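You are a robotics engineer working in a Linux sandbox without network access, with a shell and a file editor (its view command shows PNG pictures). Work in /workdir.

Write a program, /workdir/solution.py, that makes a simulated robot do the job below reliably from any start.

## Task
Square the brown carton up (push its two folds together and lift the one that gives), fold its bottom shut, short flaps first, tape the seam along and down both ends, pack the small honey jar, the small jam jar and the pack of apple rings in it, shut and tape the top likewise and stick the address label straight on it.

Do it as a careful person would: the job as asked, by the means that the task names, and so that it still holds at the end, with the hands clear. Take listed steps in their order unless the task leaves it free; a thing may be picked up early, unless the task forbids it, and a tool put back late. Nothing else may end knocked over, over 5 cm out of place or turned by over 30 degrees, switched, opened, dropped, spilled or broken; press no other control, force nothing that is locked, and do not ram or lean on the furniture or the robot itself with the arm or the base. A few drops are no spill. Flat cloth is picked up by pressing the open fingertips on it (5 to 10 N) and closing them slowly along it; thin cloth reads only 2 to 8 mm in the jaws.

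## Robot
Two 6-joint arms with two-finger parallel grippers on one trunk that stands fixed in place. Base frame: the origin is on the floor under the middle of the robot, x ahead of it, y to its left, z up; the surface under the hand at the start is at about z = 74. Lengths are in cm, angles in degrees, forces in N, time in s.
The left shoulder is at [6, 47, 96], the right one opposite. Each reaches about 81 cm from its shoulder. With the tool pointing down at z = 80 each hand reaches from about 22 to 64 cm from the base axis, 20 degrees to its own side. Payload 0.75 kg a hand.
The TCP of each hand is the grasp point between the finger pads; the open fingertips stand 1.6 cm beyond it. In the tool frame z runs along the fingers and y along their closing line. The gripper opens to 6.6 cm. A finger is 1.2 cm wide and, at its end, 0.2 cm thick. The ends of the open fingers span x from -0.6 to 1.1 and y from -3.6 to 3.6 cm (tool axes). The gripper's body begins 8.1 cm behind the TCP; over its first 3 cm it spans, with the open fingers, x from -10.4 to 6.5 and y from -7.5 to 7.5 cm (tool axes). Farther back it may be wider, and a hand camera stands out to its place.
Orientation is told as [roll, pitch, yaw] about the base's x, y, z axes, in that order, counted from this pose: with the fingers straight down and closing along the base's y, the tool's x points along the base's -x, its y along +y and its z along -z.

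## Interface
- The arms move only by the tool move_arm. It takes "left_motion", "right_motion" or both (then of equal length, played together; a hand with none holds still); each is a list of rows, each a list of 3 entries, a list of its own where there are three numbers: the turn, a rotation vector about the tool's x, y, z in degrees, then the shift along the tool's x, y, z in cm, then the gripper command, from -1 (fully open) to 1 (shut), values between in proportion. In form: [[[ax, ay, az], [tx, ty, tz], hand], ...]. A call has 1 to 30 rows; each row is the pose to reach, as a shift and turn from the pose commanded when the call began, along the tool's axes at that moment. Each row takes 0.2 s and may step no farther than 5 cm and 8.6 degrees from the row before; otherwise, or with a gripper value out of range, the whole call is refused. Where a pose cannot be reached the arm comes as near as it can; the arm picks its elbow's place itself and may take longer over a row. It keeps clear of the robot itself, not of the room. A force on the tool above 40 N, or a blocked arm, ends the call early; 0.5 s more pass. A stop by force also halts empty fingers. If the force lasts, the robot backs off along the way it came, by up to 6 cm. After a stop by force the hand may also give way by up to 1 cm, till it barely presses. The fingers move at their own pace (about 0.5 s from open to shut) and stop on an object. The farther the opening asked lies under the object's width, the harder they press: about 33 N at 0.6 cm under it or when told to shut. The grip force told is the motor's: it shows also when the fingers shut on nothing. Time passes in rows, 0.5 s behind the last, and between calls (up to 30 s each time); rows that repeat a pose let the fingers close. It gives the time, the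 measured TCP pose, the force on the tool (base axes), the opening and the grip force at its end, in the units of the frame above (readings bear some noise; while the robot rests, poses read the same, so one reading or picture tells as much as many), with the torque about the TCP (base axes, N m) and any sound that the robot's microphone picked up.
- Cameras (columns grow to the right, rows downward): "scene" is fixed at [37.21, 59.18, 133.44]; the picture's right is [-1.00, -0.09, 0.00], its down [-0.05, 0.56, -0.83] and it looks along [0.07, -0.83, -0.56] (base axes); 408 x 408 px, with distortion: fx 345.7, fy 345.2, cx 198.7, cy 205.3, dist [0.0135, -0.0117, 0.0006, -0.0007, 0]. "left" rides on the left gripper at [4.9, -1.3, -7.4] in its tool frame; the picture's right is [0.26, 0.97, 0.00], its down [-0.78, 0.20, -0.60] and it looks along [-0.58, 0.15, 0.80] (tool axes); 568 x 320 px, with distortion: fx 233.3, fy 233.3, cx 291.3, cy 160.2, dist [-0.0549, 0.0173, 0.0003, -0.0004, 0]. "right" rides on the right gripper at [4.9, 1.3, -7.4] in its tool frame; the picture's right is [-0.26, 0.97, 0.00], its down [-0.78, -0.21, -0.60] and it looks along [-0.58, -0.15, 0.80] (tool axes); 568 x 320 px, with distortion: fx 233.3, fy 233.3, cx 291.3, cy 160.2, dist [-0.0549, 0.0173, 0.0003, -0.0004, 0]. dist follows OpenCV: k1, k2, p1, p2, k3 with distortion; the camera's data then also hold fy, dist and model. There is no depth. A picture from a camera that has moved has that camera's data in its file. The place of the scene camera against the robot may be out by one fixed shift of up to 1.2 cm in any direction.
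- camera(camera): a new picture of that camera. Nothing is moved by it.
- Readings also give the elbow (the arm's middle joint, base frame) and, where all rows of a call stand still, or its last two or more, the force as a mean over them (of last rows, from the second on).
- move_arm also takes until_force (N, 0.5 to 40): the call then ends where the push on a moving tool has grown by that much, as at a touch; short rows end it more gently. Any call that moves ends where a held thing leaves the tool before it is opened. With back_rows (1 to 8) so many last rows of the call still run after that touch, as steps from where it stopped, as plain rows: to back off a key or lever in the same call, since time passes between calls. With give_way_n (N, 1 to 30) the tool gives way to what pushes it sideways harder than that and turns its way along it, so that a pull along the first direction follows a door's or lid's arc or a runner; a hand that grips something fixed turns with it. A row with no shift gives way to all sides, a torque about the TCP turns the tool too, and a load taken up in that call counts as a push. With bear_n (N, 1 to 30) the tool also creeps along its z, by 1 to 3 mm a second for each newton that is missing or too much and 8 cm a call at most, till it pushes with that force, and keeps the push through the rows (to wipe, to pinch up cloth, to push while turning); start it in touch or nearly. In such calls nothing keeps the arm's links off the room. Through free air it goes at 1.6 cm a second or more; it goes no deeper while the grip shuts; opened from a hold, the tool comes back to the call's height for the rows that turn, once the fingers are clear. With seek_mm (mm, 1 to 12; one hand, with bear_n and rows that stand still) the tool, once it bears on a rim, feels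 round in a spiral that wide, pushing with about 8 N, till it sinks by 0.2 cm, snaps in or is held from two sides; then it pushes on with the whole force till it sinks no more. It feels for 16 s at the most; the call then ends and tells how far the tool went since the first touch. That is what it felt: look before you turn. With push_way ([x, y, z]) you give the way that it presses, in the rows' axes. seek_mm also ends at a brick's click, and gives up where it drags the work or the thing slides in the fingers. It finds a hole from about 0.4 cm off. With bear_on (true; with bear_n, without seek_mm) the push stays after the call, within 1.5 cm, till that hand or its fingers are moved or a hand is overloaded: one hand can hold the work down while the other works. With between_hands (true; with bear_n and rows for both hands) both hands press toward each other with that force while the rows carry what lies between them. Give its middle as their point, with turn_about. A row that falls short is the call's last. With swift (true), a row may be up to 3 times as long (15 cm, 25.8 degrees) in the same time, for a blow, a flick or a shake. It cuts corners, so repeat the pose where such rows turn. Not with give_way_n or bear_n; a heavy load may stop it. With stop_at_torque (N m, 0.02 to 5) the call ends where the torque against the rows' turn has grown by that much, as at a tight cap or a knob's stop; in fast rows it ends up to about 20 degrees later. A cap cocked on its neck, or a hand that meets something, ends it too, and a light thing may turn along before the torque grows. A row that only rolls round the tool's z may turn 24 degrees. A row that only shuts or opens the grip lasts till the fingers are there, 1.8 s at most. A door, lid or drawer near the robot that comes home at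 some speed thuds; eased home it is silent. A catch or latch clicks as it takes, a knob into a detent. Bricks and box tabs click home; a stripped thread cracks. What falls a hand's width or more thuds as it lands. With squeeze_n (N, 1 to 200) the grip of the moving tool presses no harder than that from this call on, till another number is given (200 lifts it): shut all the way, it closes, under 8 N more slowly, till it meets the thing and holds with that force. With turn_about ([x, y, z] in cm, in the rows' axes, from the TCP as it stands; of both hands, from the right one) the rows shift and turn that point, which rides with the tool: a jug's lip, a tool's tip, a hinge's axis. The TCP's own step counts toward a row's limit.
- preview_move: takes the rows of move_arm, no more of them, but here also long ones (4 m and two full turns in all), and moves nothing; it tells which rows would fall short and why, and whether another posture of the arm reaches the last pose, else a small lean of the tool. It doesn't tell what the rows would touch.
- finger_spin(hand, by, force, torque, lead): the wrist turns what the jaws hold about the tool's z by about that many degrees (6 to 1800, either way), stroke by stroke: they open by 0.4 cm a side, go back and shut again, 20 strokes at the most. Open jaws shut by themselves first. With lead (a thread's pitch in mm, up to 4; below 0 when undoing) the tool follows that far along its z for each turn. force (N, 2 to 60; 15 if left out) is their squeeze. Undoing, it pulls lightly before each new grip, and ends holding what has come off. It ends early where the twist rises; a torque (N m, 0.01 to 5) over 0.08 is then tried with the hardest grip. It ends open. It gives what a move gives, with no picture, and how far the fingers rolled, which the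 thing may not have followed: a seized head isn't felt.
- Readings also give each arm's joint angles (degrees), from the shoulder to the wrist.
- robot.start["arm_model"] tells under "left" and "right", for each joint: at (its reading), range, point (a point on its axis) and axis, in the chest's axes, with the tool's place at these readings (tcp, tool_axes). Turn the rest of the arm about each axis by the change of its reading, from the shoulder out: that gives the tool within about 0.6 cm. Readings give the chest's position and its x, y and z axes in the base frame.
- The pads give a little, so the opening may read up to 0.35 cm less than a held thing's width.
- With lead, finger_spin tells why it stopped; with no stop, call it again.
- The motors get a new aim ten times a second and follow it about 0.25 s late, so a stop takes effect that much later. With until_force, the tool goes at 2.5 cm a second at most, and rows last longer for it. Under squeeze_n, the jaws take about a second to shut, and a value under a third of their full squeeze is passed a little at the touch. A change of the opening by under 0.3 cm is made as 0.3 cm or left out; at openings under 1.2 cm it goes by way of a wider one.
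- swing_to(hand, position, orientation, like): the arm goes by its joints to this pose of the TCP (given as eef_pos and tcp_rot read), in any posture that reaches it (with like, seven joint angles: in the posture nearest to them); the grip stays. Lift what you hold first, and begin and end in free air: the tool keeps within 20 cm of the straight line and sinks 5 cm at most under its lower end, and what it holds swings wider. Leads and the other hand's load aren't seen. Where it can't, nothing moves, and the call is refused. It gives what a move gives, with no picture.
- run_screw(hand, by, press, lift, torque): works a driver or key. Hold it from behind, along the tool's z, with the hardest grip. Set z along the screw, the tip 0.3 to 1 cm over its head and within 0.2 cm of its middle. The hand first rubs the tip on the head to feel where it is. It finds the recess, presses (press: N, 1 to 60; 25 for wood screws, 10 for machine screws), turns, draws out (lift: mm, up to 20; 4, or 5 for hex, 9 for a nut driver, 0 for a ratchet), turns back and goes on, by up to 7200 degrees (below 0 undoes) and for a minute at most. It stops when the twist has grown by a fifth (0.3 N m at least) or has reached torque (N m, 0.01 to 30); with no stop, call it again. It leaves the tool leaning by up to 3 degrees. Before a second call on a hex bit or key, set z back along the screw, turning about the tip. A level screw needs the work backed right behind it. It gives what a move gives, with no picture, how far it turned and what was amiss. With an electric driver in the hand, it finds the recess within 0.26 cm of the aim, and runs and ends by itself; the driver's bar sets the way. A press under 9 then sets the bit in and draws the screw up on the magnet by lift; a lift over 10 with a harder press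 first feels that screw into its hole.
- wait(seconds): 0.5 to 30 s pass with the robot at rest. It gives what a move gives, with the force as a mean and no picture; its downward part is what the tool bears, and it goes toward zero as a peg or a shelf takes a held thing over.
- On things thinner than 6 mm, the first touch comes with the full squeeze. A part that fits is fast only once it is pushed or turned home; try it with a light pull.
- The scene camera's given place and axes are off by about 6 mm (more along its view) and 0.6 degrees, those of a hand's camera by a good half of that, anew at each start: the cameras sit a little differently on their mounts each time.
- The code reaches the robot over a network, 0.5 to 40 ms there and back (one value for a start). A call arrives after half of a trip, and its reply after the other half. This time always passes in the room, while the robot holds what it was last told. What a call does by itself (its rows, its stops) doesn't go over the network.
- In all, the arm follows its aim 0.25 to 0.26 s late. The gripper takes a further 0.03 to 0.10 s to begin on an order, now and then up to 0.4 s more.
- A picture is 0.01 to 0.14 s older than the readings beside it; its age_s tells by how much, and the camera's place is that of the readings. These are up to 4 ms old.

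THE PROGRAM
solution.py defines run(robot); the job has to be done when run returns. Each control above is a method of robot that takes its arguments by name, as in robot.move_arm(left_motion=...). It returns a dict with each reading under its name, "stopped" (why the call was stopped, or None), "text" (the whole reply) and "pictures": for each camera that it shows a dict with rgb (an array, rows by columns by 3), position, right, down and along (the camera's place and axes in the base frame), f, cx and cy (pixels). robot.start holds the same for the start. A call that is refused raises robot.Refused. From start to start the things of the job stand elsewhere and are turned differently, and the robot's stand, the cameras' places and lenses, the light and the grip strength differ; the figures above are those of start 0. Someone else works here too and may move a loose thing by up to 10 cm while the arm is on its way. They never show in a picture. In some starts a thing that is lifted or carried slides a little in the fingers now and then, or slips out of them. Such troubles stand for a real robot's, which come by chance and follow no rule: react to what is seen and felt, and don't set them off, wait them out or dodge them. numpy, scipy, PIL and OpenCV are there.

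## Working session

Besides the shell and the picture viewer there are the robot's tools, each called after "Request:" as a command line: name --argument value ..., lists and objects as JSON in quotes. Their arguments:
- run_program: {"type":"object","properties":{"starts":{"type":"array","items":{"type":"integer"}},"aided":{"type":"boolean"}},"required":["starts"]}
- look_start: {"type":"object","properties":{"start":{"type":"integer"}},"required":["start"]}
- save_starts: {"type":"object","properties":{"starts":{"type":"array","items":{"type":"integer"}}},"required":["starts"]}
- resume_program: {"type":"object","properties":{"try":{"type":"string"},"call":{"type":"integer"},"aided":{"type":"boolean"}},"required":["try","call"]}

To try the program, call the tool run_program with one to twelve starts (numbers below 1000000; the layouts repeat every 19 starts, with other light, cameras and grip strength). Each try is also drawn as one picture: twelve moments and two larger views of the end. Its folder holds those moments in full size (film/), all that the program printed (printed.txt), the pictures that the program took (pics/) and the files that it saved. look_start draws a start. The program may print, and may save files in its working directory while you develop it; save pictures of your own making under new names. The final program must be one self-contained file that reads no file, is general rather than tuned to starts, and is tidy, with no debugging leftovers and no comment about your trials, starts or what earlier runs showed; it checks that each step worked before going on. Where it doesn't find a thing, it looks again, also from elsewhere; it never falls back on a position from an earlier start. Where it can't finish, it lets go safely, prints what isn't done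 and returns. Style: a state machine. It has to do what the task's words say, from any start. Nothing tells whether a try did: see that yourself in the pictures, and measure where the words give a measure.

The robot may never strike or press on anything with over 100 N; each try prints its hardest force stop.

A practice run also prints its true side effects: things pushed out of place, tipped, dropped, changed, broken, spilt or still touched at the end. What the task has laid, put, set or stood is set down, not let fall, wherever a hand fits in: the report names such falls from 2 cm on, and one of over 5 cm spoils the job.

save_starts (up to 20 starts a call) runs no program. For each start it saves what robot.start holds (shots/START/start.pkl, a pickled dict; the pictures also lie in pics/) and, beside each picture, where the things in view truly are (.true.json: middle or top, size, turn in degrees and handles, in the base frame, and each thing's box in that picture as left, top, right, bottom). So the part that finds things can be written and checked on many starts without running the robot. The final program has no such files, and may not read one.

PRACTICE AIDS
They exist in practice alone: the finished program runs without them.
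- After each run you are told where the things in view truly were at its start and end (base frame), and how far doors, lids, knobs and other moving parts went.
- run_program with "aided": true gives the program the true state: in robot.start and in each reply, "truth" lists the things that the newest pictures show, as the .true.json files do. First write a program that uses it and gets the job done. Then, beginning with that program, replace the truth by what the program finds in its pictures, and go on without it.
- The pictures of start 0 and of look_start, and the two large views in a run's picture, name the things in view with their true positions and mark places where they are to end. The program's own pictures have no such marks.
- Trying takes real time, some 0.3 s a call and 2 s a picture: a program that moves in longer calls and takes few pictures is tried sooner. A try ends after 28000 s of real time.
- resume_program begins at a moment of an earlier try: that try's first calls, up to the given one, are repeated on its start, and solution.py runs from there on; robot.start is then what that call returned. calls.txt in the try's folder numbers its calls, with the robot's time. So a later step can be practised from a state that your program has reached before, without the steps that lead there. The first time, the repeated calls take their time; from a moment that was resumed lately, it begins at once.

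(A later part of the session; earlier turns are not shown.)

```bash
cd /workdir; cat dev/src/a_geometry.py dev/src/b_robot.py
```

```text
"""Square up a carton, tape its bottom, pack it, tape its top and label it.

Lengths are in cm, angles in degrees and forces in N; poses are 4x4 matrices in the base frame.
The carton's frame has u along the seam, w across it and z up.
"""
import collections
import functools
import itertools
import re

import cv2
import numpy as np
from scipy.optimize import least_squares
from scipy.spatial.transform import Rotation

X, Y, Z = np.eye(3)
TABLE = 74.0
TABLE_EDGE = 27.0  # the table begins at this x or nearer
HANDS = ("left", "right")


# ---------------------------------------------------------------- geometry

def vec(*values):
    return np.array(values, float)


def unit(v):
    return np.asarray(v, float) / np.linalg.norm(v)


def sin(a):
    return np.sin(np.radians(a))


def cos(a):
    return np.cos(np.radians(a))


def wrap(a, period=360):
    return (a + period / 2) % period - period / 2


def heading(v):
    return np.degrees(np.arctan2(v[1], v[0]))


def rx(a):
    c, s = cos(a), sin(a)
    return np.array([[1, 0, 0], [0, c, -s], [0, s, c]])


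def ry(a):
    c, s = cos(a), sin(a)
    return np.array([[c, 0, s], [0, 1, 0], [-s, 0, c]])


def rz(a):
    c, s = cos(a), sin(a)
    return np.array([[c, -s, 0], [s, c, 0], [0, 0, 1]])


def from_rotvec(v):
    return cv2.Rodrigues(np.radians(np.asarray(v, float)))[0]


def to_rotvec(R):
    return Rotation.from_matrix(R).as_rotvec(degrees=True)


def pose(p=(0, 0, 0), R=None):
    M = np.eye(4)
    M[:3, 3] = p
    if R is not None:
        M[:3, :3] = R
    return M


def planar(x, y, yaw, z=TABLE):
    return pose((x, y, z), rz(yaw))


def twist(v):
    """The pose for three shifts and a rotation vector."""
    return pose(v[:3], from_rotvec(v[3:]))


def inverse(M):
    return pose(-M[:3, :3].T @ M[:3, 3], M[:3, :3].T)


def apply(M, points):
    return np.asarray(points, float) @ M[:3, :3].T + M[:3, 3]


def shifted(M, d):
    return pose(M[:3, 3] + d, M[:3, :3])


def backed(M, d):
    """The tool pose M drawn back along its fingers."""
    return shifted(M, -d * M[:3, 2])


def about(point, axis, angle):
    R = from_rotvec(unit(axis) * angle)
    return pose(point - R @ point, R)


def blend(A, B, s):
    turn = to_rotvec(A[:3, :3].T @ B[:3, :3])
    return pose(A[:3, 3] + (B[:3, 3] - A[:3, 3]) * s, A[:3, :3] @ from_rotvec(turn * s))


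def distance(A, B):
    """Length and angle between two poses."""
    trace = np.trace(A[:3, :3].T @ B[:3, :3])
    return np.linalg.norm(A[:3, 3] - B[:3, 3]), np.degrees(np.arccos(np.clip((trace - 1) / 2, -1, 1)))


def aim(z, x):
    """The orientation whose z lies along z and whose x lies nearest to x."""
    z = unit(z)
    x = unit(x - z * np.dot(x, z))
    return np.column_stack([x, np.cross(z, x), z])


def grid(xs, ys, zs):
    return np.array(np.meshgrid(xs, ys, zs), float).reshape(3, -1).T


def best_of(candidates, cost, rooms, enough):
    """The candidate that leaves most room, counted up to enough, for the least cost; and that room.

    rooms(candidate) yields the room that is left in each respect.
    """
    best, best_room, best_value = None, -99.0, -np.inf
    for candidate in sorted(candidates, key=cost):
        room, price = enough, cost(candidate)
        if room - price <= best_value:
            break
        for value in rooms(candidate):
            room = min(room, value)
            if room - price <= best_value:
                break
        else:
            best, best_room, best_value = candidate, room, room - price
    return best, best_room
# ---------------------------------------------------------------- the robot

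OPEN = 6.6
TIP = 1.6  # the fingertips' place beyond the TCP
DOWN = np.diag([-1.0, 1, -1])


class Trouble(Exception):
    """A step did not turn out as it should."""


class Stopped(Trouble):
    """A move was cut short."""


def tip(point, R):
    """The tool pose that puts the middle between the fingertips at a point."""
    return pose(point - R[:, 2] * TIP, R)


@functools.lru_cache(None)
def hand_points(gap=OPEN):
    """Points on the outside of the fingers, their rail, the camera, the housing and the wrist."""
    points = [grid([-2.3, 2.3], np.linspace(-7.5, 7.5, 9), [-8.1, -11]), grid([4.3, 6.6], [-2.6, 0, 2.6], [-7.7, -10.2]),
              grid([-3.5, 3.5], [-3, 3], [-13, -16, -20])]
    points += [grid([x], [-3, 0, 3], [z]) for x, z in ((-7, -12.5), (-8.7, -11.5), (-10.4, -10.5), (-13, -13), (-12, -15.5))]
    for back in (0, 1, 2, 3, 4.5, 6, 7.4):
        points.append(grid(vec(-1, 0, 1) * (0.6 + 0.324 * back), vec(-1, 1) * (gap / 2 + 0.2 + 0.306 * back), [TIP - back]))
    return np.vstack(points)


def clearance(points, solids):
    """The least distance from the points to the solids, each a pose, half sizes and a radius around them."""
    places, halves, radii = (np.array(column) for column in zip(*solids))
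    x, y, z = (abs(places[:, :3, i] @ points.T - (places[:, :3, i] * places[:, :3, 3]).sum(1)[:, None]) - halves[:, i, None] for i in range(3))
    inside = np.minimum(np.maximum(np.maximum(x, y), z), 0)
    return ((np.sqrt(sum(np.maximum(beyond, 0) ** 2 for beyond in (x, y, z))) + inside).min(1) - radii).min()


class Arm:
    """One arm: its kinematics, what its readings are off by and what it was last told."""

    UPPER, FORE, HAND, BEND = 30.585, 30.0, 19.972, 11.225
    FLANGE = ry(-90) @ DOWN
    LOW, HIGH = vec(-175, -104, 2, -175, -105, -175), vec(175, 70, 178, 175, 126, 175)
    SAG = vec(0, -1.03, -0.33, 0, 0, 0)  # by how much a command has to lead a joint: against weight,
    PLAY = vec(0.17, 1.0, 0.45, 0.28, 0.3, 0.22)  # against friction,
    STIFFNESS = vec(2.9, 4.3, 3.6, 1.15, 1.8, 0.38)  # and against a load (N m per degree)

    def __init__(self, hand, reply):
        self.hand = hand
        self.shoulder = vec(6, 47 if hand == "left" else -47, 96)
        self.base = pose(self.shoulder)
        self.signs = vec(-1, 1, 1, -1, 1, -1) if hand == "left" else np.ones(6)
        self.offset = np.zeros(6)
        self.trend = np.zeros(6)
        self.jaws = OPEN
        self.read(reply)
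        self.rest()

    def read(self, reply):
        turn = Rotation.from_euler("xyz", reply[f"{self.hand}_tcp_rot"], degrees=True).as_matrix()
        self.told = pose(reply[f"{self.hand}_eef_pos"], turn @ DOWN)
        self.reading = self.refined(self.told, np.delete(reply[f"{self.hand}_joint angles"], 2) * self.signs)
        self.gap = reply[f"{self.hand}_finger_gap"]

    def refined(self, told, reading):
        q = self.solve(self.base @ shifted(told, -self.shoulder), reading)
        return reading if abs(q - reading).max() > 3 else q

    def as_told(self, reading):
        """The tool pose that the robot itself reckons from these joint readings."""
        return self.chain(reading, pose(self.shoulder))[0]

    def rest(self):
        """Note that the arm is commanded to where it is."""
        self.command, self.goal, self.load = self.told, self.tool, np.zeros(6)

    @property
    def q(self):
        return self.reading + self.offset

    @property
    def tool(self):
        return self.forward(self.q)

    def chain(self, q, base=None):
        """The tool's pose, a point on each joint's axis, and these axes."""
        base = self.base if base is None else base
        waist = base[:3, :3] @ rz(q[0])
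        elbow = base[:3, 3] + waist @ ry(q[1] + self.BEND) @ Z * self.UPPER
        fore = waist @ ry(q[1] + q[2] - 90)
        wrist = elbow + fore[:, 0] * self.FORE
        rolled = fore @ rx(q[3])
        bent = rolled @ ry(q[4])
        R = bent @ rx(q[5]) @ self.FLANGE
        return (pose(wrist + R[:, 2] * self.HAND, R), np.array([base[:3, 3]] * 2 + [elbow] + [wrist] * 3),
                np.array([waist[:, 2], waist[:, 1], waist[:, 1], fore[:, 0], rolled[:, 1], bent[:, 0]]))

    def forward(self, q):
        return self.chain(q)[0]

    def solve(self, M, near=None):
        """Joint angles for a tool pose; with near, those of the nearer wrist posture. Out of reach, the elbow overshoots."""
        M = inverse(self.base) @ M
        d = M[:3, 3] - M[:3, 2] * self.HAND
        length = np.linalg.norm(d)
        span = min(max(length, 5), self.UPPER + self.FORE - 0.02)
        dip = np.degrees(np.arccos(d[2] / length))
        a, b = np.degrees(np.arccos([(m * m + span * span - n * n) / (2 * m * span)
                                     for m, n in ((self.UPPER, self.FORE), (self.FORE, self.UPPER))]))
        W = (rz(heading(d)) @ ry(dip + b - 90)).T @ M[:3, :3] @ self.FLANGE.T
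        wrist = np.degrees([np.arctan2(W[1, 0], -W[2, 0]), np.arccos(min(max(W[0, 0], -1), 1)), np.arctan2(W[0, 1], W[0, 2])])
        q = vec(heading(d), dip - a - self.BEND, a + b + self.BEND - 4 * abs(length - span), *wrist)
        if near is None:
            return q
        return min((near + wrap(option - near) for option in (q, self.flipped(q))), key=lambda o: abs(o - near).sum())

    @staticmethod
    def flipped(q):
        return wrap(q * vec(1, 1, 1, 1, -1, 1) + vec(0, 0, 0, 180, 0, 180))

    def margin(self, q):
        """Degrees left to the nearest joint limit or to the stretched elbow."""
        return min((q - self.offset - self.LOW).min(), (self.HIGH - q + self.offset).min(), q[2] - 22)

    def slack(self, M):
        """Degrees by which a pose lies within reach and away from the straight wrist."""
        q = self.solve(M)
        return min(self.margin(q * (1, 1, 1, 0, 1, 0)), q[4] - 6)

    def reach(self, M, near):
        """Joint angles within the limits for a tool pose; where need be, the tool leans about its fingertips."""
        q = self.solve(M, near)
        if self.margin(q) >= 1:
            return q

        def miss(q):
            N = self.forward(q)
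            return np.r_[apply(N, Z * TIP) - apply(M, Z * TIP), to_rotvec(N[:3, :3].T @ M[:3, :3]) / 25]

        low, high = np.maximum(self.LOW + self.offset, vec(-999, -999, 22, -999, -999, -999)) + 1, self.HIGH + self.offset - 1
        best = least_squares(miss, np.clip(q, low + 0.01, high - 0.01), bounds=(low, high), xtol=1e-4)
        if np.linalg.norm(best.fun) > 1.3:
            raise Trouble(f"the {self.hand} hand does not reach {M[:3, 3].round()}")
        return best.x

    def posture(self, way):
        """The joint angles at the start of a way from which all of it is best followed."""
        first = self.solve(way[0])
        poses = [blend(A, B, s) for A, B in zip(way, way[1:]) for s in np.linspace(0, 1, int(distance(A, B)[1] / 25) + 3)[1:]]
        options = []
        for start in (first, self.flipped(first)):
            joints = list(itertools.accumulate(poses, lambda q, M: self.solve(M, q), initial=start))
            least = min(self.margin(np.r_[0, 0, 90, q[3:]]) for q in joints)
            options.append((100 * min(least, 5) + 10 * min(least, 30) - abs(start - self.q).sum(), start))
        return self.reach(way[0], max(options, key=lambda option: option[0])[1])

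    def between(self, A, B, near=None):
        """Evenly spaced joint angles from pose A to pose B."""
        a, b = self.reach(A, near), self.solve(B)
        b = self.reach(B, min(b, self.flipped(b), key=lambda q: abs(q - a).sum() - 50 * min(self.margin(q), 0)))
        return np.linspace(a, b, int(abs(b - a).max() / 10) + 3)

    def glide_way(self, A, B):
        return [self.forward(q) for q in self.between(A, B)]

    def body(self, q, gap=OPEN):
        """Points on the hand and along the forearm."""
        M, joints, _ = self.chain(q)
        fore = np.linspace(joints[3], joints[2], 6)
        return np.vstack([apply(M, hand_points(gap)), fore - 3.5 * Z, fore + 3 * Y, fore - 3 * Y])

    def commands(self, targets):
        """The poses to command so that the tool gets to each target's pose and exerts its load there."""
        q, trend, out = self.q, self.trend, []
        for M, load, _ in targets:
            new = self.reach(M, q)
            moving = abs(new - q) > 0.06
            trend, q = np.where(moving, np.sign(new - q), trend), np.where(moving, new, q)
            _, joints, axes = self.chain(new)
            torque = np.cross(axes, M[:3, 3] - joints) @ load[:3] / 100 + axes @ load[3:]
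            lead = new - self.offset + self.SAG + self.PLAY * trend + torque / self.STIFFNESS
            out.append((self.as_told(np.clip(lead, self.LOW + 0.1, self.HIGH - 0.1)), trend))
        return out

    def stations(self, poses, loads, jaws):
        """A way as a list of (pose, load, opening) that begins with the present one; None keeps a value."""
        poses = np.reshape(self.goal if poses is None else poses, (-1, 4, 4))
        loads = np.atleast_2d(self.load if loads is None else np.asarray(loads, float))
        loads = np.pad(loads, ((0, 0), (0, 6 - loads.shape[1])))
        openings = np.atleast_1d(self.jaws if jaws is None else jaws)
        first = (self.goal, self.load, self.jaws if len(openings) > 1 else openings[0])
        return [first] + [tuple(v[min(i, len(v) - 1)] for v in (poses, loads, openings)) for i in range(len(poses))]


class Rig:
    """Moves both arms by true tool poses and by the forces that the tools are to exert."""

    def __init__(self, robot):
        self.robot = robot
        self.arms = {hand: Arm(hand, robot.start) for hand in HANDS}
        self.heard = []

    def call(self, control, **arguments):
        try:
            reply = getattr(self.robot, control)(**arguments)
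        except self.robot.Refused as refusal:
            raise Trouble(f"{control} was refused: {refusal}") from refusal
        for arm in self.arms.values():
            arm.read(reply)
        for line in reply["text"].splitlines():
            if line.startswith("heard:"):
                self.heard += [sound.strip() for sound in line[6:].split(",")]
        return reply

    def wait(self, seconds):
        self.call("wait", seconds=seconds)

    def swing(self, hand, q):
        arm = self.arms[hand]
        M = arm.as_told(q - arm.offset)
        turn = Rotation.from_matrix(M[:3, :3] @ DOWN).as_euler("xyz", degrees=True)
        reply = self.call("swing_to", hand=hand, position=M[:3, 3].tolist(), orientation=turn.tolist(),
                          like=np.insert((q - arm.offset) * arm.signs, 2, 0).tolist())
        arm.command, arm.goal, arm.load = M, arm.forward(q), np.zeros(6)
        if reply["stopped"]:
            arm.rest()
            raise Stopped(reply["stopped"])

    def go(self, hand, poses=None, force=None, jaws=None, **options):
        self.move({hand: (poses, force, jaws)}, **options)

    def glide(self, hand, M, **options):
        """Carry something to a pose so that the joints turn evenly. Rows cannot pass the straight wrist, a swing can."""
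        arm = self.arms[hand]
        joints = arm.between(arm.goal, M, arm.q)
        straight = [i for i, q in enumerate(joints[:-1]) if abs(q[4]) < 14]
        if straight:
            self.go(hand, [arm.forward(q) for q in joints[:max(straight[0], 1)]], turn=8, **options)
            joints = joints[straight[-1] + 1:]
            self.swing(hand, joints[0])
        self.go(hand, [arm.forward(q) for q in joints], turn=8, **options)

    def move(self, ways, step=2.5, turn=6.0, hold=0, **options):
        """Play a way (poses, loads, openings) for one hand or for each, in rows of at most step and turn."""
        stations = {hand: self.arms[hand].stations(*way) for hand, way in ways.items()}
        count = max(map(len, stations.values()))
        stations = {hand: way + way[-1:] * (count - len(way)) for hand, way in stations.items()}
        targets = {hand: [] for hand in ways}
        for i in range(1, count):
            pairs = {hand: way[i - 1:i + 1] for hand, way in stations.items()}
            rows = max(np.max(vec(*distance(a[0], b[0]), np.linalg.norm(b[1] - a[1]), 1) / (step, turn, 2, 1)) for a, b in pairs.values())
            for hand, (a, b) in pairs.items():
                targets[hand] += [(blend(a[0], b[0], s), a[1] + (b[1] - a[1]) * s, a[2] + (b[2] - a[2]) * s)
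                                  for s in np.linspace(0, 1, int(rows + 0.999) + 1)[1:]]
        targets = {hand: way + way[-1:] * hold for hand, way in targets.items()}
        for _ in range(4):
            done = self.play(targets, options)
            if done is None:
                return
            targets = {hand: way[done:] for hand, way in targets.items()}
        raise Stopped("the move is cut short again and again")

    def play(self, targets, options):
        """Send the targets as rows. Returns None, or the target to go on from after a harmless stop."""
        commands = {hand: self.arms[hand].commands(way) for hand, way in targets.items()}
        last, rows = {hand: self.arms[hand].command for hand in targets}, []
        for i in range(len(next(iter(targets.values())))):
            parts = max(np.max(vec(*distance(last[hand], commands[hand][i][0])) / (4.9, 8.4)) for hand in targets)
            for s in np.linspace(0, 1, int(parts) + 2)[1:]:
                rows.append((i, {hand: blend(last[hand], commands[hand][i][0], s) for hand in targets}))
            last = rows[-1][1]
        for first in range(0, len(rows), 30):
            batch, motions = rows[first:first + 30], {}
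            for hand in targets:
                steps = [(inverse(self.arms[hand].command) @ poses[hand], targets[hand][i][2]) for i, poses in batch]
                motions[f"{hand}_motion"] = [[to_rotvec(D[:3, :3]).tolist(), D[:3, 3].tolist(), float(1 - 2 * np.clip(jaws / OPEN, 0, 1))]
                                             for D, jaws in steps]
            reply = self.call("move_arm", **motions, **options)
            cut = reply["stopped"] or next((line for line in reply["text"].splitlines() if "hand out of reach" in line), None)
            row = re.search(r"stopped in row (\d+)", cut or "")
            i, poses = batch[min(int(row[1]), len(batch)) - 1 if row else -1]
            for hand in targets:
                arm = self.arms[hand]
                (arm.goal, arm.load, arm.jaws), arm.command, arm.trend = targets[hand][i], poses[hand], commands[hand][i][1]
                if cut:
                    arm.rest()
            if cut and "left the tool" in cut and all(targets[hand][i][2] > 0.5 for hand in targets if f"({hand} hand)" in cut):
                return i
            if cut:
                raise Stopped(cut)
        return None

    def free(self, hand, joints, solids, gap=OPEN):
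        """The least clearance from the solids while the joints go straight from each posture to the next."""
        arm = self.arms[hand]
        between = [q for a, b in zip(joints, joints[1:]) for q in np.linspace(a, b, int(abs((b - a) * (3, 3, 2, 1, 1, 0.7)).max() / 9) + 2)]
        return min(clearance(arm.body(q, gap), solids) for q in between)

    def travel(self, hand, way, solids):
        """Swing through free air to the first pose of a way, in the posture that suits all of it."""
        arm = self.arms[hand]
        goal = arm.posture(way)
        inward = [vec(0, 0, 0), vec(0, 0, 8), vec(-3, 0, 16), vec(-6, arm.shoulder[1] / 5, 22), vec(-10, arm.shoulder[1] / 2.5, 25)]
        ends = [[q for q in (arm.solve(shifted(arm.forward(end), d), end) for d in inward) if arm.margin(q) > 0] or [end] for end in (arm.q, goal)]
        needed = min(3.0, *(clearance(arm.body(q), solids) - 0.3 for q in (arm.q, goal)))
        best = None
        for i, j in sorted(itertools.product(*(range(len(e)) for e in ends)), key=lambda pair: (max(pair), sum(pair))):
            joints = [arm.q, ends[0][i], ends[1][j], goal]
            room = self.free(hand, joints, solids)
            if best is None or room > best[0]:
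                best = room, joints
            if room >= needed:
                break
        for a, b in zip(best[1], best[1][1:]):
            if abs(b - a).max() > 0.01:
                for q in np.linspace(a, b, int(abs((b - a) * (1.5, 1.5, 1.5, 1, 1, 0.4)).max() / 75) + 2)[1:]:
                    self.swing(hand, q)
```

```bash
cd /workdir; cat dev/src/c_vision.py dev/src/d_things.py
```

```text
# ---------------------------------------------------------------- vision

def ramp(value, zero, one):
    return np.clip((value - zero) / (one - zero), 0, 1)


def camera_pose(data):
    left, _, right = np.linalg.svd(np.column_stack([data["right"], data["down"], data["along"]]))
    return pose(data["position"], left @ right)


class Picture:
    """An undistorted picture, with a map for each of the colours that the things have."""

    def __init__(self, eye, data, white=None):
        self.eye = eye
        self.K = np.array([[data["f"], 0, data["cx"]], [0, data.get("fy", data["f"]), data["cy"]], [0, 0, 1]])
        rgb = np.asarray(data["rgb"], np.float32)
        self.size = rgb.shape[1::-1]
        lens = np.asarray(data.get("dist", np.zeros(5)), float)
        u, v = cv2.initUndistortRectifyMap(self.K, lens, None, self.K, self.size, cv2.CV_32FC1)
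        self.rgb = cv2.GaussianBlur(cv2.remap(rgb, u, v, cv2.INTER_LINEAR, borderMode=cv2.BORDER_REPLICATE), (0, 0), 0.7)
        self.told = self.pose = camera_pose(data)
        self.reading = None
        self.white = self.table_colour(white)
        self.maps = self.colour_maps()

    def table_colour(self, known):
        """The pale table gives the white balance; without enough of it in view only the exposure is renewed."""
        pixels, seen = self.project(grid(np.arange(30, 62), np.arange(-50, 40), [TABLE]))
        found = self.sample(self.rgb, pixels[seen][None])[0] if seen.any() else np.zeros((0, 3))
        if known is None:
            found = found[found.max(1) < 252]
            return np.median(found[found.min(1) >= 0.85 * np.percentile(found.min(1), 85)], axis=0)
        tint = known / known.mean()
        found = found / tint
        pale = found.mean(1)[(np.ptp(found, axis=1) < 0.12 * found.mean(1)) & (found.mean(1) > 70)]
        return tint * (np.percentile(pale, 65) if len(pale) > 40 else np.percentile(self.rgb, 95))

    def colour_maps(self):
        light = np.log(self.rgb / self.white + 0.02)
        red, yellow = light[..., 0] - light[..., 1], light[..., 1] - light[..., 2]
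        level = np.exp(light).max(2)
        vivid = np.hypot(red, yellow)
        hue = np.degrees(np.arctan2(yellow, red))
        lit = ramp(level, 0.10, 0.18)
        dark = np.maximum(1 - lit, ramp(level, 0.50, 0.40) * ramp(vivid, 0.24, 0.16))
        warm = lit * ramp(hue, 20, 32) * ramp(hue, 82, 72)
        maps = {
            "dark": dark,
            "slate": ramp(level, 0.68, 0.55) * np.maximum(dark, ramp(yellow, 0.08, 0.0) * ramp(vivid, 0.4, 0.3)),
            "card": warm * ramp(vivid, 0.17, 0.32),
            "orange": warm * ramp(vivid, 0.40, 0.60),
            "red": lit * ramp(red, 0.30, 0.50) * ramp(hue, 30, 18),
            "yellow": lit * ramp(yellow, 0.45, 0.70) * ramp(hue, 62, 70) * ramp(hue, 100, 92),
            "green": lit * ramp(red, -0.08, -0.20) * ramp(yellow, 0.10, 0.30),
            "blue": lit * ramp(red, -0.10, -0.25) * ramp(yellow, -0.10, -0.22),
            "cream": ramp(level, 0.45, 0.6) * ramp(yellow, 0.08, 0.15) * ramp(yellow, 0.5, 0.4) * ramp(red, 0.10, 0.05),
            "pale": ramp(level, 0.40, 0.55) * ramp(vivid, 0.28, 0.16),
        }
        maps["paper"] = maps["pale"]
        return {name: values.astype(np.float32) for name, values in maps.items()}

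    def project(self, points, camera=None):
        """Pixels of the points, and which of them lie in the picture."""
        local = apply(inverse(self.pose if camera is None else camera), points)
        pixels = local[..., :2] / np.maximum(local[..., 2:], 0.1) * self.K[[0, 1], [0, 1]] + self.K[:2, 2]
        return pixels, (local[..., 2] > 1) & (pixels > 3).all(-1) & (pixels < vec(*self.size) - 4).all(-1)

    def rays(self, pixels):
        flat = (pixels - self.K[:2, 2]) / self.K[[0, 1], [0, 1]]
        return np.column_stack([flat, np.ones(len(flat))]) @ self.pose[:3, :3].T

    @staticmethod
    def sample(image, pixels):
        pixels = np.clip(pixels, -9, 9999).astype(np.float32)
        return cv2.remap(image, pixels[..., 0], pixels[..., 1], cv2.INTER_LINEAR, borderMode=cv2.BORDER_REPLICATE)


class Prism:
    """A convex part of a thing: an outline drawn out along z, with sample points on its edges."""

    def __init__(self, outline, low, high, colour, spacing=0.6):
        self.colour = colour
        outline = np.asarray(outline, float)
        lower, upper = [np.column_stack([outline, np.full(len(outline), z)]) for z in (low, high)]
        sides = np.cross(np.roll(lower, -1, 0) - lower, Z)
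        self.normals = np.vstack([sides / np.linalg.norm(sides, axis=1)[:, None], Z, -Z])
        self.offsets = np.r_[(self.normals[:-2] * lower).sum(1), high, -low]
        points, tangents = [], []
        for a, b in zip(np.vstack([lower, upper, lower]), np.vstack([np.roll(lower, -1, 0), np.roll(upper, -1, 0), upper])):
            count = round(np.linalg.norm(b - a) / spacing + 0.1 * (len(outline) > 4))
            if count > 1 or len(outline) > 4:
                count = max(count, 1)
                points += [a + (b - a) * (i + 0.5) / count for i in range(count)]
                tangents += [unit(b - a)] * count
        self.points, self.tangents = np.array(points), np.array(tangents)

    def depth(self, place, origin, rays):
        """How far along each ray the part begins; infinite where the ray misses it."""
        normals = self.normals @ place[:3, :3].T
        room = self.offsets + normals @ (place[:3, 3] - origin)
        slope = rays @ normals.T
        with np.errstate(divide="ignore", invalid="ignore"):
            reach = room / slope
        enter = np.where(slope < 0, reach, 0).max(1)
        leave = np.where(slope > 0, reach, np.inf).min(1)
        return np.where(enter < leave, enter, np.inf)


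def block(xs, ys, zs, colour, spacing=0.6):
    return Prism([(xs[0], ys[0]), (xs[1], ys[0]), (xs[1], ys[1]), (xs[0], ys[1])], *zs, colour, spacing)


def drum(x, y, radius, zs, colour):
    return Prism([(x + radius * cos(a), y + radius * sin(a)) for a in range(0, 360, 12)], *zs, colour)


def outline_points(picture, parts, places):
    """The edge samples at which this picture should show one colour of the thing ending.

    Returns for each its part, its place on that part, its pixel, the outward normal and the pixels per cm there.
    """
    owner = np.concatenate([np.full(len(part.points), i) for i, part in enumerate(parts)])
    local = np.vstack([part.points for part in parts])
    world = np.vstack([apply(M, part.points) for part, M in zip(parts, places)])
    along = np.vstack([part.tangents @ M[:3, :3].T for part, M in zip(parts, places)])
    pixels, seen = picture.project(world)
    way = picture.project(world + 0.05 * along)[0] - pixels
    length = np.linalg.norm(way, axis=1)
    own = apply(inverse(picture.pose), world)[:, 2]
    seen &= length > 0.2 * 0.05 * picture.K[0, 0] / np.maximum(own, 1)
    owner, local, pixels, own = owner[seen], local[seen], pixels[seen], own[seen]
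    normal = (way[seen] / length[seen, None]) @ vec([0, 1], [-1, 0])
    colours = np.array([part.colour for part in parts] + [""])

    def front(offset):
        rays = picture.rays(pixels + offset)
        depths = np.array([part.depth(M, picture.pose[:3, 3], rays) for part, M in zip(parts, places)])
        return np.where(np.isfinite(depths.min(0)), depths.argmin(0), -1), depths.min(0)

    (a, depth_a), (b, depth_b) = front(-0.3 * normal), front(0.3 * normal)
    flip = (b == owner) & (a != owner)
    normal[flip] *= -1
    inner, outer = np.where(flip, b, a), np.where(flip, a, b)
    keep = (inner == owner) & (colours[outer] != colours[inner]) & (np.minimum(depth_a, depth_b) > own - 1.2)
    keep &= (colours[owner] != "hidden") & (colours[outer] != "hidden")
    return owner[keep], local[keep], pixels[keep], normal[keep], picture.K[0, 0] / own[keep]


def match_edges(picture, colour, pixels, normals, reach):
    """Along each normal: where the colour ends, how clearly it does, and whether that spot is open to view."""
    steps = np.arange(-reach - 4, reach + 4.1, 0.5)
    lines = pixels[:, None] + normals[:, None] * steps[:, None]
    rgb = np.log(picture.sample(picture.rgb, lines) + 20)
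    change = np.zeros(lines.shape[:2])
    change[:, 1:-1] = np.linalg.norm(rgb[:, 2:] - rgb[:, :-2], axis=2)
    dark = picture.sample(picture.maps["dark"], lines)
    outside = (lines < 1).any(2) | (lines > vec(*picture.size) - 2).any(2)

    def side(values, way):
        return np.mean([np.roll(values, -way * k, 1) for k in (3, 4, 5, 6)], axis=0)

    own = picture.sample(picture.maps[colour], lines)
    score = (side(own, -1) - side(own, 1)) * (0.7 + 0.3 * np.minimum(change / 0.08, 1))
    if colour in ("pale", "paper", "cream"):
        light = picture.sample(np.maximum(picture.maps["pale"], picture.maps[colour]), lines)
        score = np.maximum(score, side(light, -1) * np.minimum(change / 0.08, 0.8))
    blocked = outside * 1.0 if colour in ("paper", "slate") else np.maximum(dark, outside)
    free = 1 - np.maximum(side(blocked, 1), side(blocked, -1))
    score = score * free * (abs(steps) <= reach)
    best = (score * (1 - 0.3 * (steps / reach) ** 2)).argmax(1)
    rows = np.arange(len(best))[:, None]
    near = np.clip(best[:, None] + np.arange(-3, 4), 0, len(steps) - 1)
    weight = np.maximum(change[rows, near] - 0.6 * change[rows, near].max(1, keepdims=True), 1e-9)
    offset = (weight * steps[near]).sum(1) / weight.sum(1)
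    return offset, np.minimum(score[rows[:, 0], best], 1), free[:, len(steps) // 2] > 0.7


def find_edges(picture, parts, places, reach):
    owner, local, pixels, normals, scale = outline_points(picture, parts, places)
    offset, clarity, open_view = np.zeros(len(owner)), np.zeros(len(owner)), np.zeros(len(owner), bool)
    for colour in {parts[i].colour for i in owner}:
        chosen = np.array([parts[i].colour == colour for i in owner])
        offset[chosen], clarity[chosen], open_view[chosen] = match_edges(picture, colour, pixels[chosen], normals[chosen], reach)
    return dict(owner=owner, local=local, normals=normals, target=pixels + normals * offset[:, None],
                offset=offset, clarity=clarity, open_view=open_view, found=(clarity > 0.3) & (abs(offset) < np.maximum(2, 0.2 * scale)))


def fit(parts, model, start, spread, pictures, cameras=None, reaches=(14, 9, 6, 4, 3, 3)):
    """Bring a model's outline onto the pictures.

    model(x) gives the parts' poses and cameras(x) those of the pictures; start and spread are the prior
    for x. Returns x, its uncertainty and, for each picture, how many of the outline's samples were found
    and how many were open to view.
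    """
    x, prior = np.array(start, float), np.diag(1 / np.square(spread))
    cameras = cameras or (lambda x: [picture.pose for picture in pictures])

    def misses(x, edges):
        places, out = np.array(model(x)), []
        for picture, camera, e in zip(pictures, cameras(x), edges):
            M = places[e["owner"]]
            world = np.einsum("nij,nj->ni", M[:, :3, :3], e["local"]) + M[:, :3, 3]
            out.append(((picture.project(world, camera)[0] - e["target"]) * e["normals"]).sum(1))
        return np.concatenate(out)

    def look(reach):
        for picture, camera in zip(pictures, cameras(x)):
            picture.pose = camera
        return [find_edges(picture, parts, model(x), reach) for picture in pictures]

    for reach in reaches:
        edges = look(reach)
        trust = ramp(np.concatenate([e["clarity"] for e in edges]), 0.25, 0.6)
        miss = misses(x, edges)
        slopes = np.column_stack([(misses(x + 0.01 * d, edges) - miss) / 0.01 for d in np.eye(len(x))])
        step = np.zeros(len(x))
        for scale in np.maximum(vec(1, 0.6, 0.35, 0.25) * reach, 0.8):
            weight = trust / (1 + ((miss + slopes @ step) / scale) ** 2) ** 2 / max(2.0, reach / 2) ** 2
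            information = slopes.T @ (slopes * weight[:, None]) + prior
            step = -np.linalg.solve(information, slopes.T @ (weight * miss) + prior @ (x - start))
        x += step
    support = [(e["found"].sum(), e["open_view"].sum()) for e in look(reaches[-1])]
    return x, np.sqrt(np.diag(np.linalg.inv(information))), np.array(support)


def likeness(picture, parts, places, shifts):
    """How well the picture's colours suit a thing, from -1 to 1, for each of some small shifts of it."""
    corners = np.vstack([apply(M, part.points) for part, M in zip(parts, places)])
    pixels, seen = picture.project(corners)
    own = apply(inverse(picture.pose), corners)[:, 2]
    if seen.mean() < 0.2 or own.min() < 3:
        return np.zeros(len(shifts))
    low, high = pixels.min(0), pixels.max(0)
    columns, rows = np.linspace(low - (high - low) * 0.12, high + (high - low) * 0.12, 22).T
    rays = picture.rays(grid(columns, rows, [0])[:, :2])
    depths = np.array([part.depth(M, picture.pose[:3, 3], rays) for part, M in zip(parts, places)])
    hit = np.isfinite(depths.min(0))
    colours = np.where(hit, np.array([part.colour for part in parts])[depths.argmin(0)], "")
    points = picture.pose[:3, 3] + rays * np.where(hit, depths.min(0), own.mean())[:, None]
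    pixels, seen = picture.project(points + shifts[:, None])
    dark, scores, weights = picture.sample(picture.maps["dark"], pixels), [], []
    for colour in set(colours) - {"", "hidden"}:
        inside = colours == colour
        ring = (cv2.dilate(inside.reshape(22, 22).astype(np.uint8), np.ones((5, 5))).ravel() > 0) & ~hit
        value = picture.sample(picture.maps[colour], pixels) * seen
        against = np.maximum(1 - value - dark, 0) * seen
        scores.append((value - 0.3 * against)[:, inside].mean(1) - (value[:, ring].mean(1) if ring.any() else 0))
        weights.append(np.sqrt(inside.sum()))
    return np.average(scores, axis=0, weights=weights) if scores else np.zeros(len(shifts))


def search(parts, model, zone, yaws, pictures, count=3):
    """The few unlike places (x, y, yaw) in a zone of the table at which the pictures best show a thing."""
    shifts = grid(np.arange(-4.5, 5, 1.5), np.arange(-4.5, 5, 1.5), [0])
    tiles = grid(*(np.arange(low + 5, high + 4, 10.5) for low, high in zone), yaws)
    scores = [sum(likeness(picture, parts, model(tile), shifts) for picture in pictures) for tile in tiles]
    scores, places, found = np.ravel(scores), (tiles[:, None] + shifts).reshape(-1, 3), []
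    while len(found) < count and scores.max() > -99:
        found.append(places[scores.argmax()])
        scores[(np.linalg.norm(places[:, :2] - found[-1][:2], axis=1) < 4) & (abs(wrap(places[:, 2] - found[-1][2])) < 25)] = -99
    return found


class Eyes:
    """Takes pictures, and knows what the joints' readings and the cameras' told places are off by."""

    JOINTS, BASE, MOUNT = (0.8, 0.7, 0.7, 3, 1.8, 3), (0.8, 0.8, 0.3, 0.4, 0.4, 0.01), (0.3, 0.3, 0.8, 0.4, 0.4, 0.4)
    SPREAD = vec(JOINTS, BASE, MOUNT, JOINTS, BASE, MOUNT, (1.2, 1.2, 1.8, 0.9, 0.9, 0.9))

    def __init__(self, rig):
        self.rig, self.arms = rig, rig.arms
        self.errors = np.zeros(self.SPREAD.shape)
        self.white = {}
        self.mount = {hand: inverse(rig.arms[hand].told) @ camera_pose(rig.robot.start["pictures"][hand]) for hand in HANDS}

    def take(self, eye):
        if eye in self.arms:
            self.rig.wait(0.5)
        picture = Picture(eye, self.rig.robot.camera(camera=eye)["pictures"][eye], self.white.get(eye))
        self.white.setdefault(eye, picture.white)
        if eye in self.arms:
            picture.reading = self.arms[eye].refined(picture.told @ inverse(self.mount[eye]), self.arms[eye].reading)
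            picture.mount = inverse(self.arms[eye].as_told(picture.reading)) @ picture.told
        picture.pose = self.camera(picture, self.errors)
        return picture

    def camera(self, picture, errors):
        if picture.eye == "scene":
            return picture.told @ twist(errors[6])
        arm = self.arms[picture.eye]
        joints, base, mount = errors[3 * HANDS.index(picture.eye):][:3]
        return arm.chain(picture.reading + joints, pose(arm.shoulder) @ twist(base))[0] @ picture.mount @ twist(mount)

    def calibrate(self, parts, model, place, pictures):
        """Find the errors from pictures of one thing. Returns its place and the pictures' support."""
        x, _, support = fit(parts, lambda x: model(x[:3]), np.r_[place, 0 * self.SPREAD.ravel()], np.r_[3, 3, 5, self.SPREAD.ravel()],
                            pictures, lambda x: [self.camera(picture, x[3:].reshape(-1, 6)) for picture in pictures],
                            (30, 24, 18, 12, 8, 5, 4, 3, 3))
        self.errors = x[3:].reshape(-1, 6)
        for i, arm in enumerate(self.arms.values()):
            arm.offset, arm.base = self.errors[3 * i], pose(arm.shoulder) @ twist(self.errors[3 * i + 1])
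            arm.goal = arm.tool
        return x[:3], support

    def viewpoint(self, hand, target, offset, roll):
        """The tool pose whose camera sees the target above the fingertips, from the target plus the offset."""
        camera = pose(target + offset, aim(-offset, rz(roll) @ X) @ rx(-18))
        return camera @ inverse(self.mount[hand])




# ---------------------------------------------------------------- the things

CARD = 0.35
FLAP = 7.15
HINGE = (4.8, 4.42)  # height of the long and of the short flaps' creases over the middle of the walls


def carton_parts():
    parts = []
    for i in range(4):
        half = (10.0, 7.0)[i % 2]
        parts.append(block((-half, half), (-HINGE[i % 2], HINGE[i % 2]), (-CARD, 0), "card", 0.8))
        parts += [block((-half + (0.05, 0.39)[i % 2], half - (0.05, 0.39)[i % 2]), (0, FLAP), (-CARD / 2, CARD / 2), "card", 0.8)] * 2
    return parts


CARTON = carton_parts()


def carton_places(M, corner, upper, lower):
    """Poses of the walls and flaps. M lies in the middle of the tube with y along it, corner is the
    angle between the walls, upper and lower are the angles of the flaps toward +y and -y."""
    c, s = cos(corner), sin(corner)
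    places = []
    walls = [((-7 * c, 0, -7 * s), 0), ((10, 0, 0), corner), ((7 * c, 0, 7 * s), 180), ((-10, 0, 0), 180 + corner)]
    for i, (middle, turn) in enumerate(walls):
        wall = M @ pose(middle, ry(-turn))
        places += [wall, wall @ pose((0, HINGE[i % 2], -CARD / 2), rx(upper[i])),
                   wall @ pose((0, -HINGE[i % 2], -CARD / 2), rz(180) @ rx(lower[i]))]
    return places


def lying_carton(place):
    """The carton on its front wall, from x, y and yaw of its middle when flat, and the angle of its corners."""
    corner = place[3] if len(place) > 3 else 2
    M = planar(*place[:3]) @ pose((7 * cos(corner) - 7, 0, CARD + 7 * sin(corner)))
    return carton_places(M, corner, [0] * 4, [0] * 4)


def standing_carton(place, shut_below):
    """The upright carton, from x, y, yaw and height of its rim, its corners' angle and its upper flaps' angles.

    These flaps come in the order +w, +u, -w, -u.
    """
    M = planar(*place[:4]) @ pose((0, 0, -HINGE[0]), rx(90))
    return carton_places(M, place[4], place[5:9], [90 * shut_below] * 4)


def carton_points(places):
    return np.vstack([apply(M, part.points[::3]) for part, M in zip(CARTON, places)])


def carton_solid(places):
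    """A block around the whole carton."""
    points = apply(inverse(places[0]), carton_points(places))
    return places[0] @ pose((points.min(0) + points.max(0)) / 2), np.ptp(points, axis=0) / 2, 0


RIM_ON_FLAPS, RIM_ON_BOTTOM = TABLE + 16.75, TABLE + 9.9


class Thing:
    """A rigid thing on the table. Its place is x, y, yaw and the height of its foot."""

    def __init__(self, name, parts, solids, yaws, zone, quality, foot=TABLE):
        self.name, self.parts, self.shapes, self.yaws, self.zone, self.foot = name, parts, solids, yaws, zone, foot
        self.quality = quality  # that a find must have to be believed

    def model(self, place):
        return [planar(*place) if len(place) > 3 else planar(*place, self.foot)] * len(self.parts)

    def solids(self, place):
        return [(planar(*place) @ pose(middle), vec(*half), radius) for middle, half, radius in self.shapes]


LEFT_ZONE, RIGHT_ZONE, WHOLE_TABLE = ((25, 66), (-10, 32)), ((33, 64), (-60, -28)), ((22, 74), (-62, 42))
JAR_SOLID = [((0, 0, 2.4), (0, 0, 2.4), 2.5), ((0, 0, 3.4), (1.8, 1.8, 3.4), 0)]

GUN = Thing("tape gun",
            [drum(3.4, 0.85, 5.4, (0.5, 5.3), "orange"), drum(3.4, 0.85, 3.7, (0.5, 5.45), "red"),
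             block((-15.35, -2.6), (-2.77, -0.67), (1.4, 4.4), "red")],
            [((3.4, 0.85, 2.9), (2.2, 5.4, 2.9), 0), ((3.4, 0.85, 2.9), (5.4, 2.2, 2.9), 0), ((3.4, 0.85, 2.9), (4.2, 4.2, 2.9), 0),
             ((-9.3, -1.72, 2.2), (6.1, 1.2, 2.2), 0), ((11.2, -3.6, 2.9), (4.2, 2.7, 2.9), 0)],
            range(-50, 51, 10), RIGHT_ZONE, 100)
HONEY = Thing("honey jar", [drum(0, 0, 2.35, (5.5, 6.8), "yellow"), drum(0, 0, 2.45, (0, 5.2), "hidden")],
              JAR_SOLID, [0], LEFT_ZONE, 20, TABLE + 0.8)
JAM = Thing("jam jar", [drum(0, 0, 2.38, (5.5, 6.8), "pale"), drum(0, 0, 2.4, (4.1, 5.2), "red"), drum(0, 0, 2.45, (0, 4.1), "hidden")],
            JAR_SOLID, [0], LEFT_ZONE, 20, TABLE + 0.8)
PACK = Thing("pack of apple rings", [block((-3.95, 3.95), (-2.25, 2.25), (0, 7), "cream", 0.4)]
             + [block(ends, (-2.24, 2.24), (0, 6.99), "green", 0.4) for ends in ((-4, -3.9), (3.9, 4))],
             [((0, 0, 3.5), (4, 2.25, 3.5), 0)], range(-90, 90, 15), LEFT_ZONE, 35, TABLE + 0.8)
BOARD = Thing("board", [block((-5, 5), (-10, 10), (0, 0.8), "blue"), block((-2.5, 2.5), (-9.6, 9.6), (0.8, 7.6), "hidden")],
              [((0, 0, 0.4), (5, 10, 0.4), 0)], range(-90, 90, 10), LEFT_ZONE, 45)
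FEEDER = Thing("label feeder", [block((-3.2, 3.2), (-4.8, 4.8), (7.45, 7.5), "paper", 0.4), block((-6, 6), (-1.6, 9.4), (0, 7.2), "slate")],
               [((0, 3.5, 3.75), (6, 5.9, 3.75), 0), ((0, 0, 7.4), (3.2, 4.8, 0.2), 0)], range(-140, -39, 10), LEFT_ZONE, 25)
GOODS = (HONEY, JAM, PACK)
THINGS = (GUN, FEEDER, BOARD) + GOODS
```

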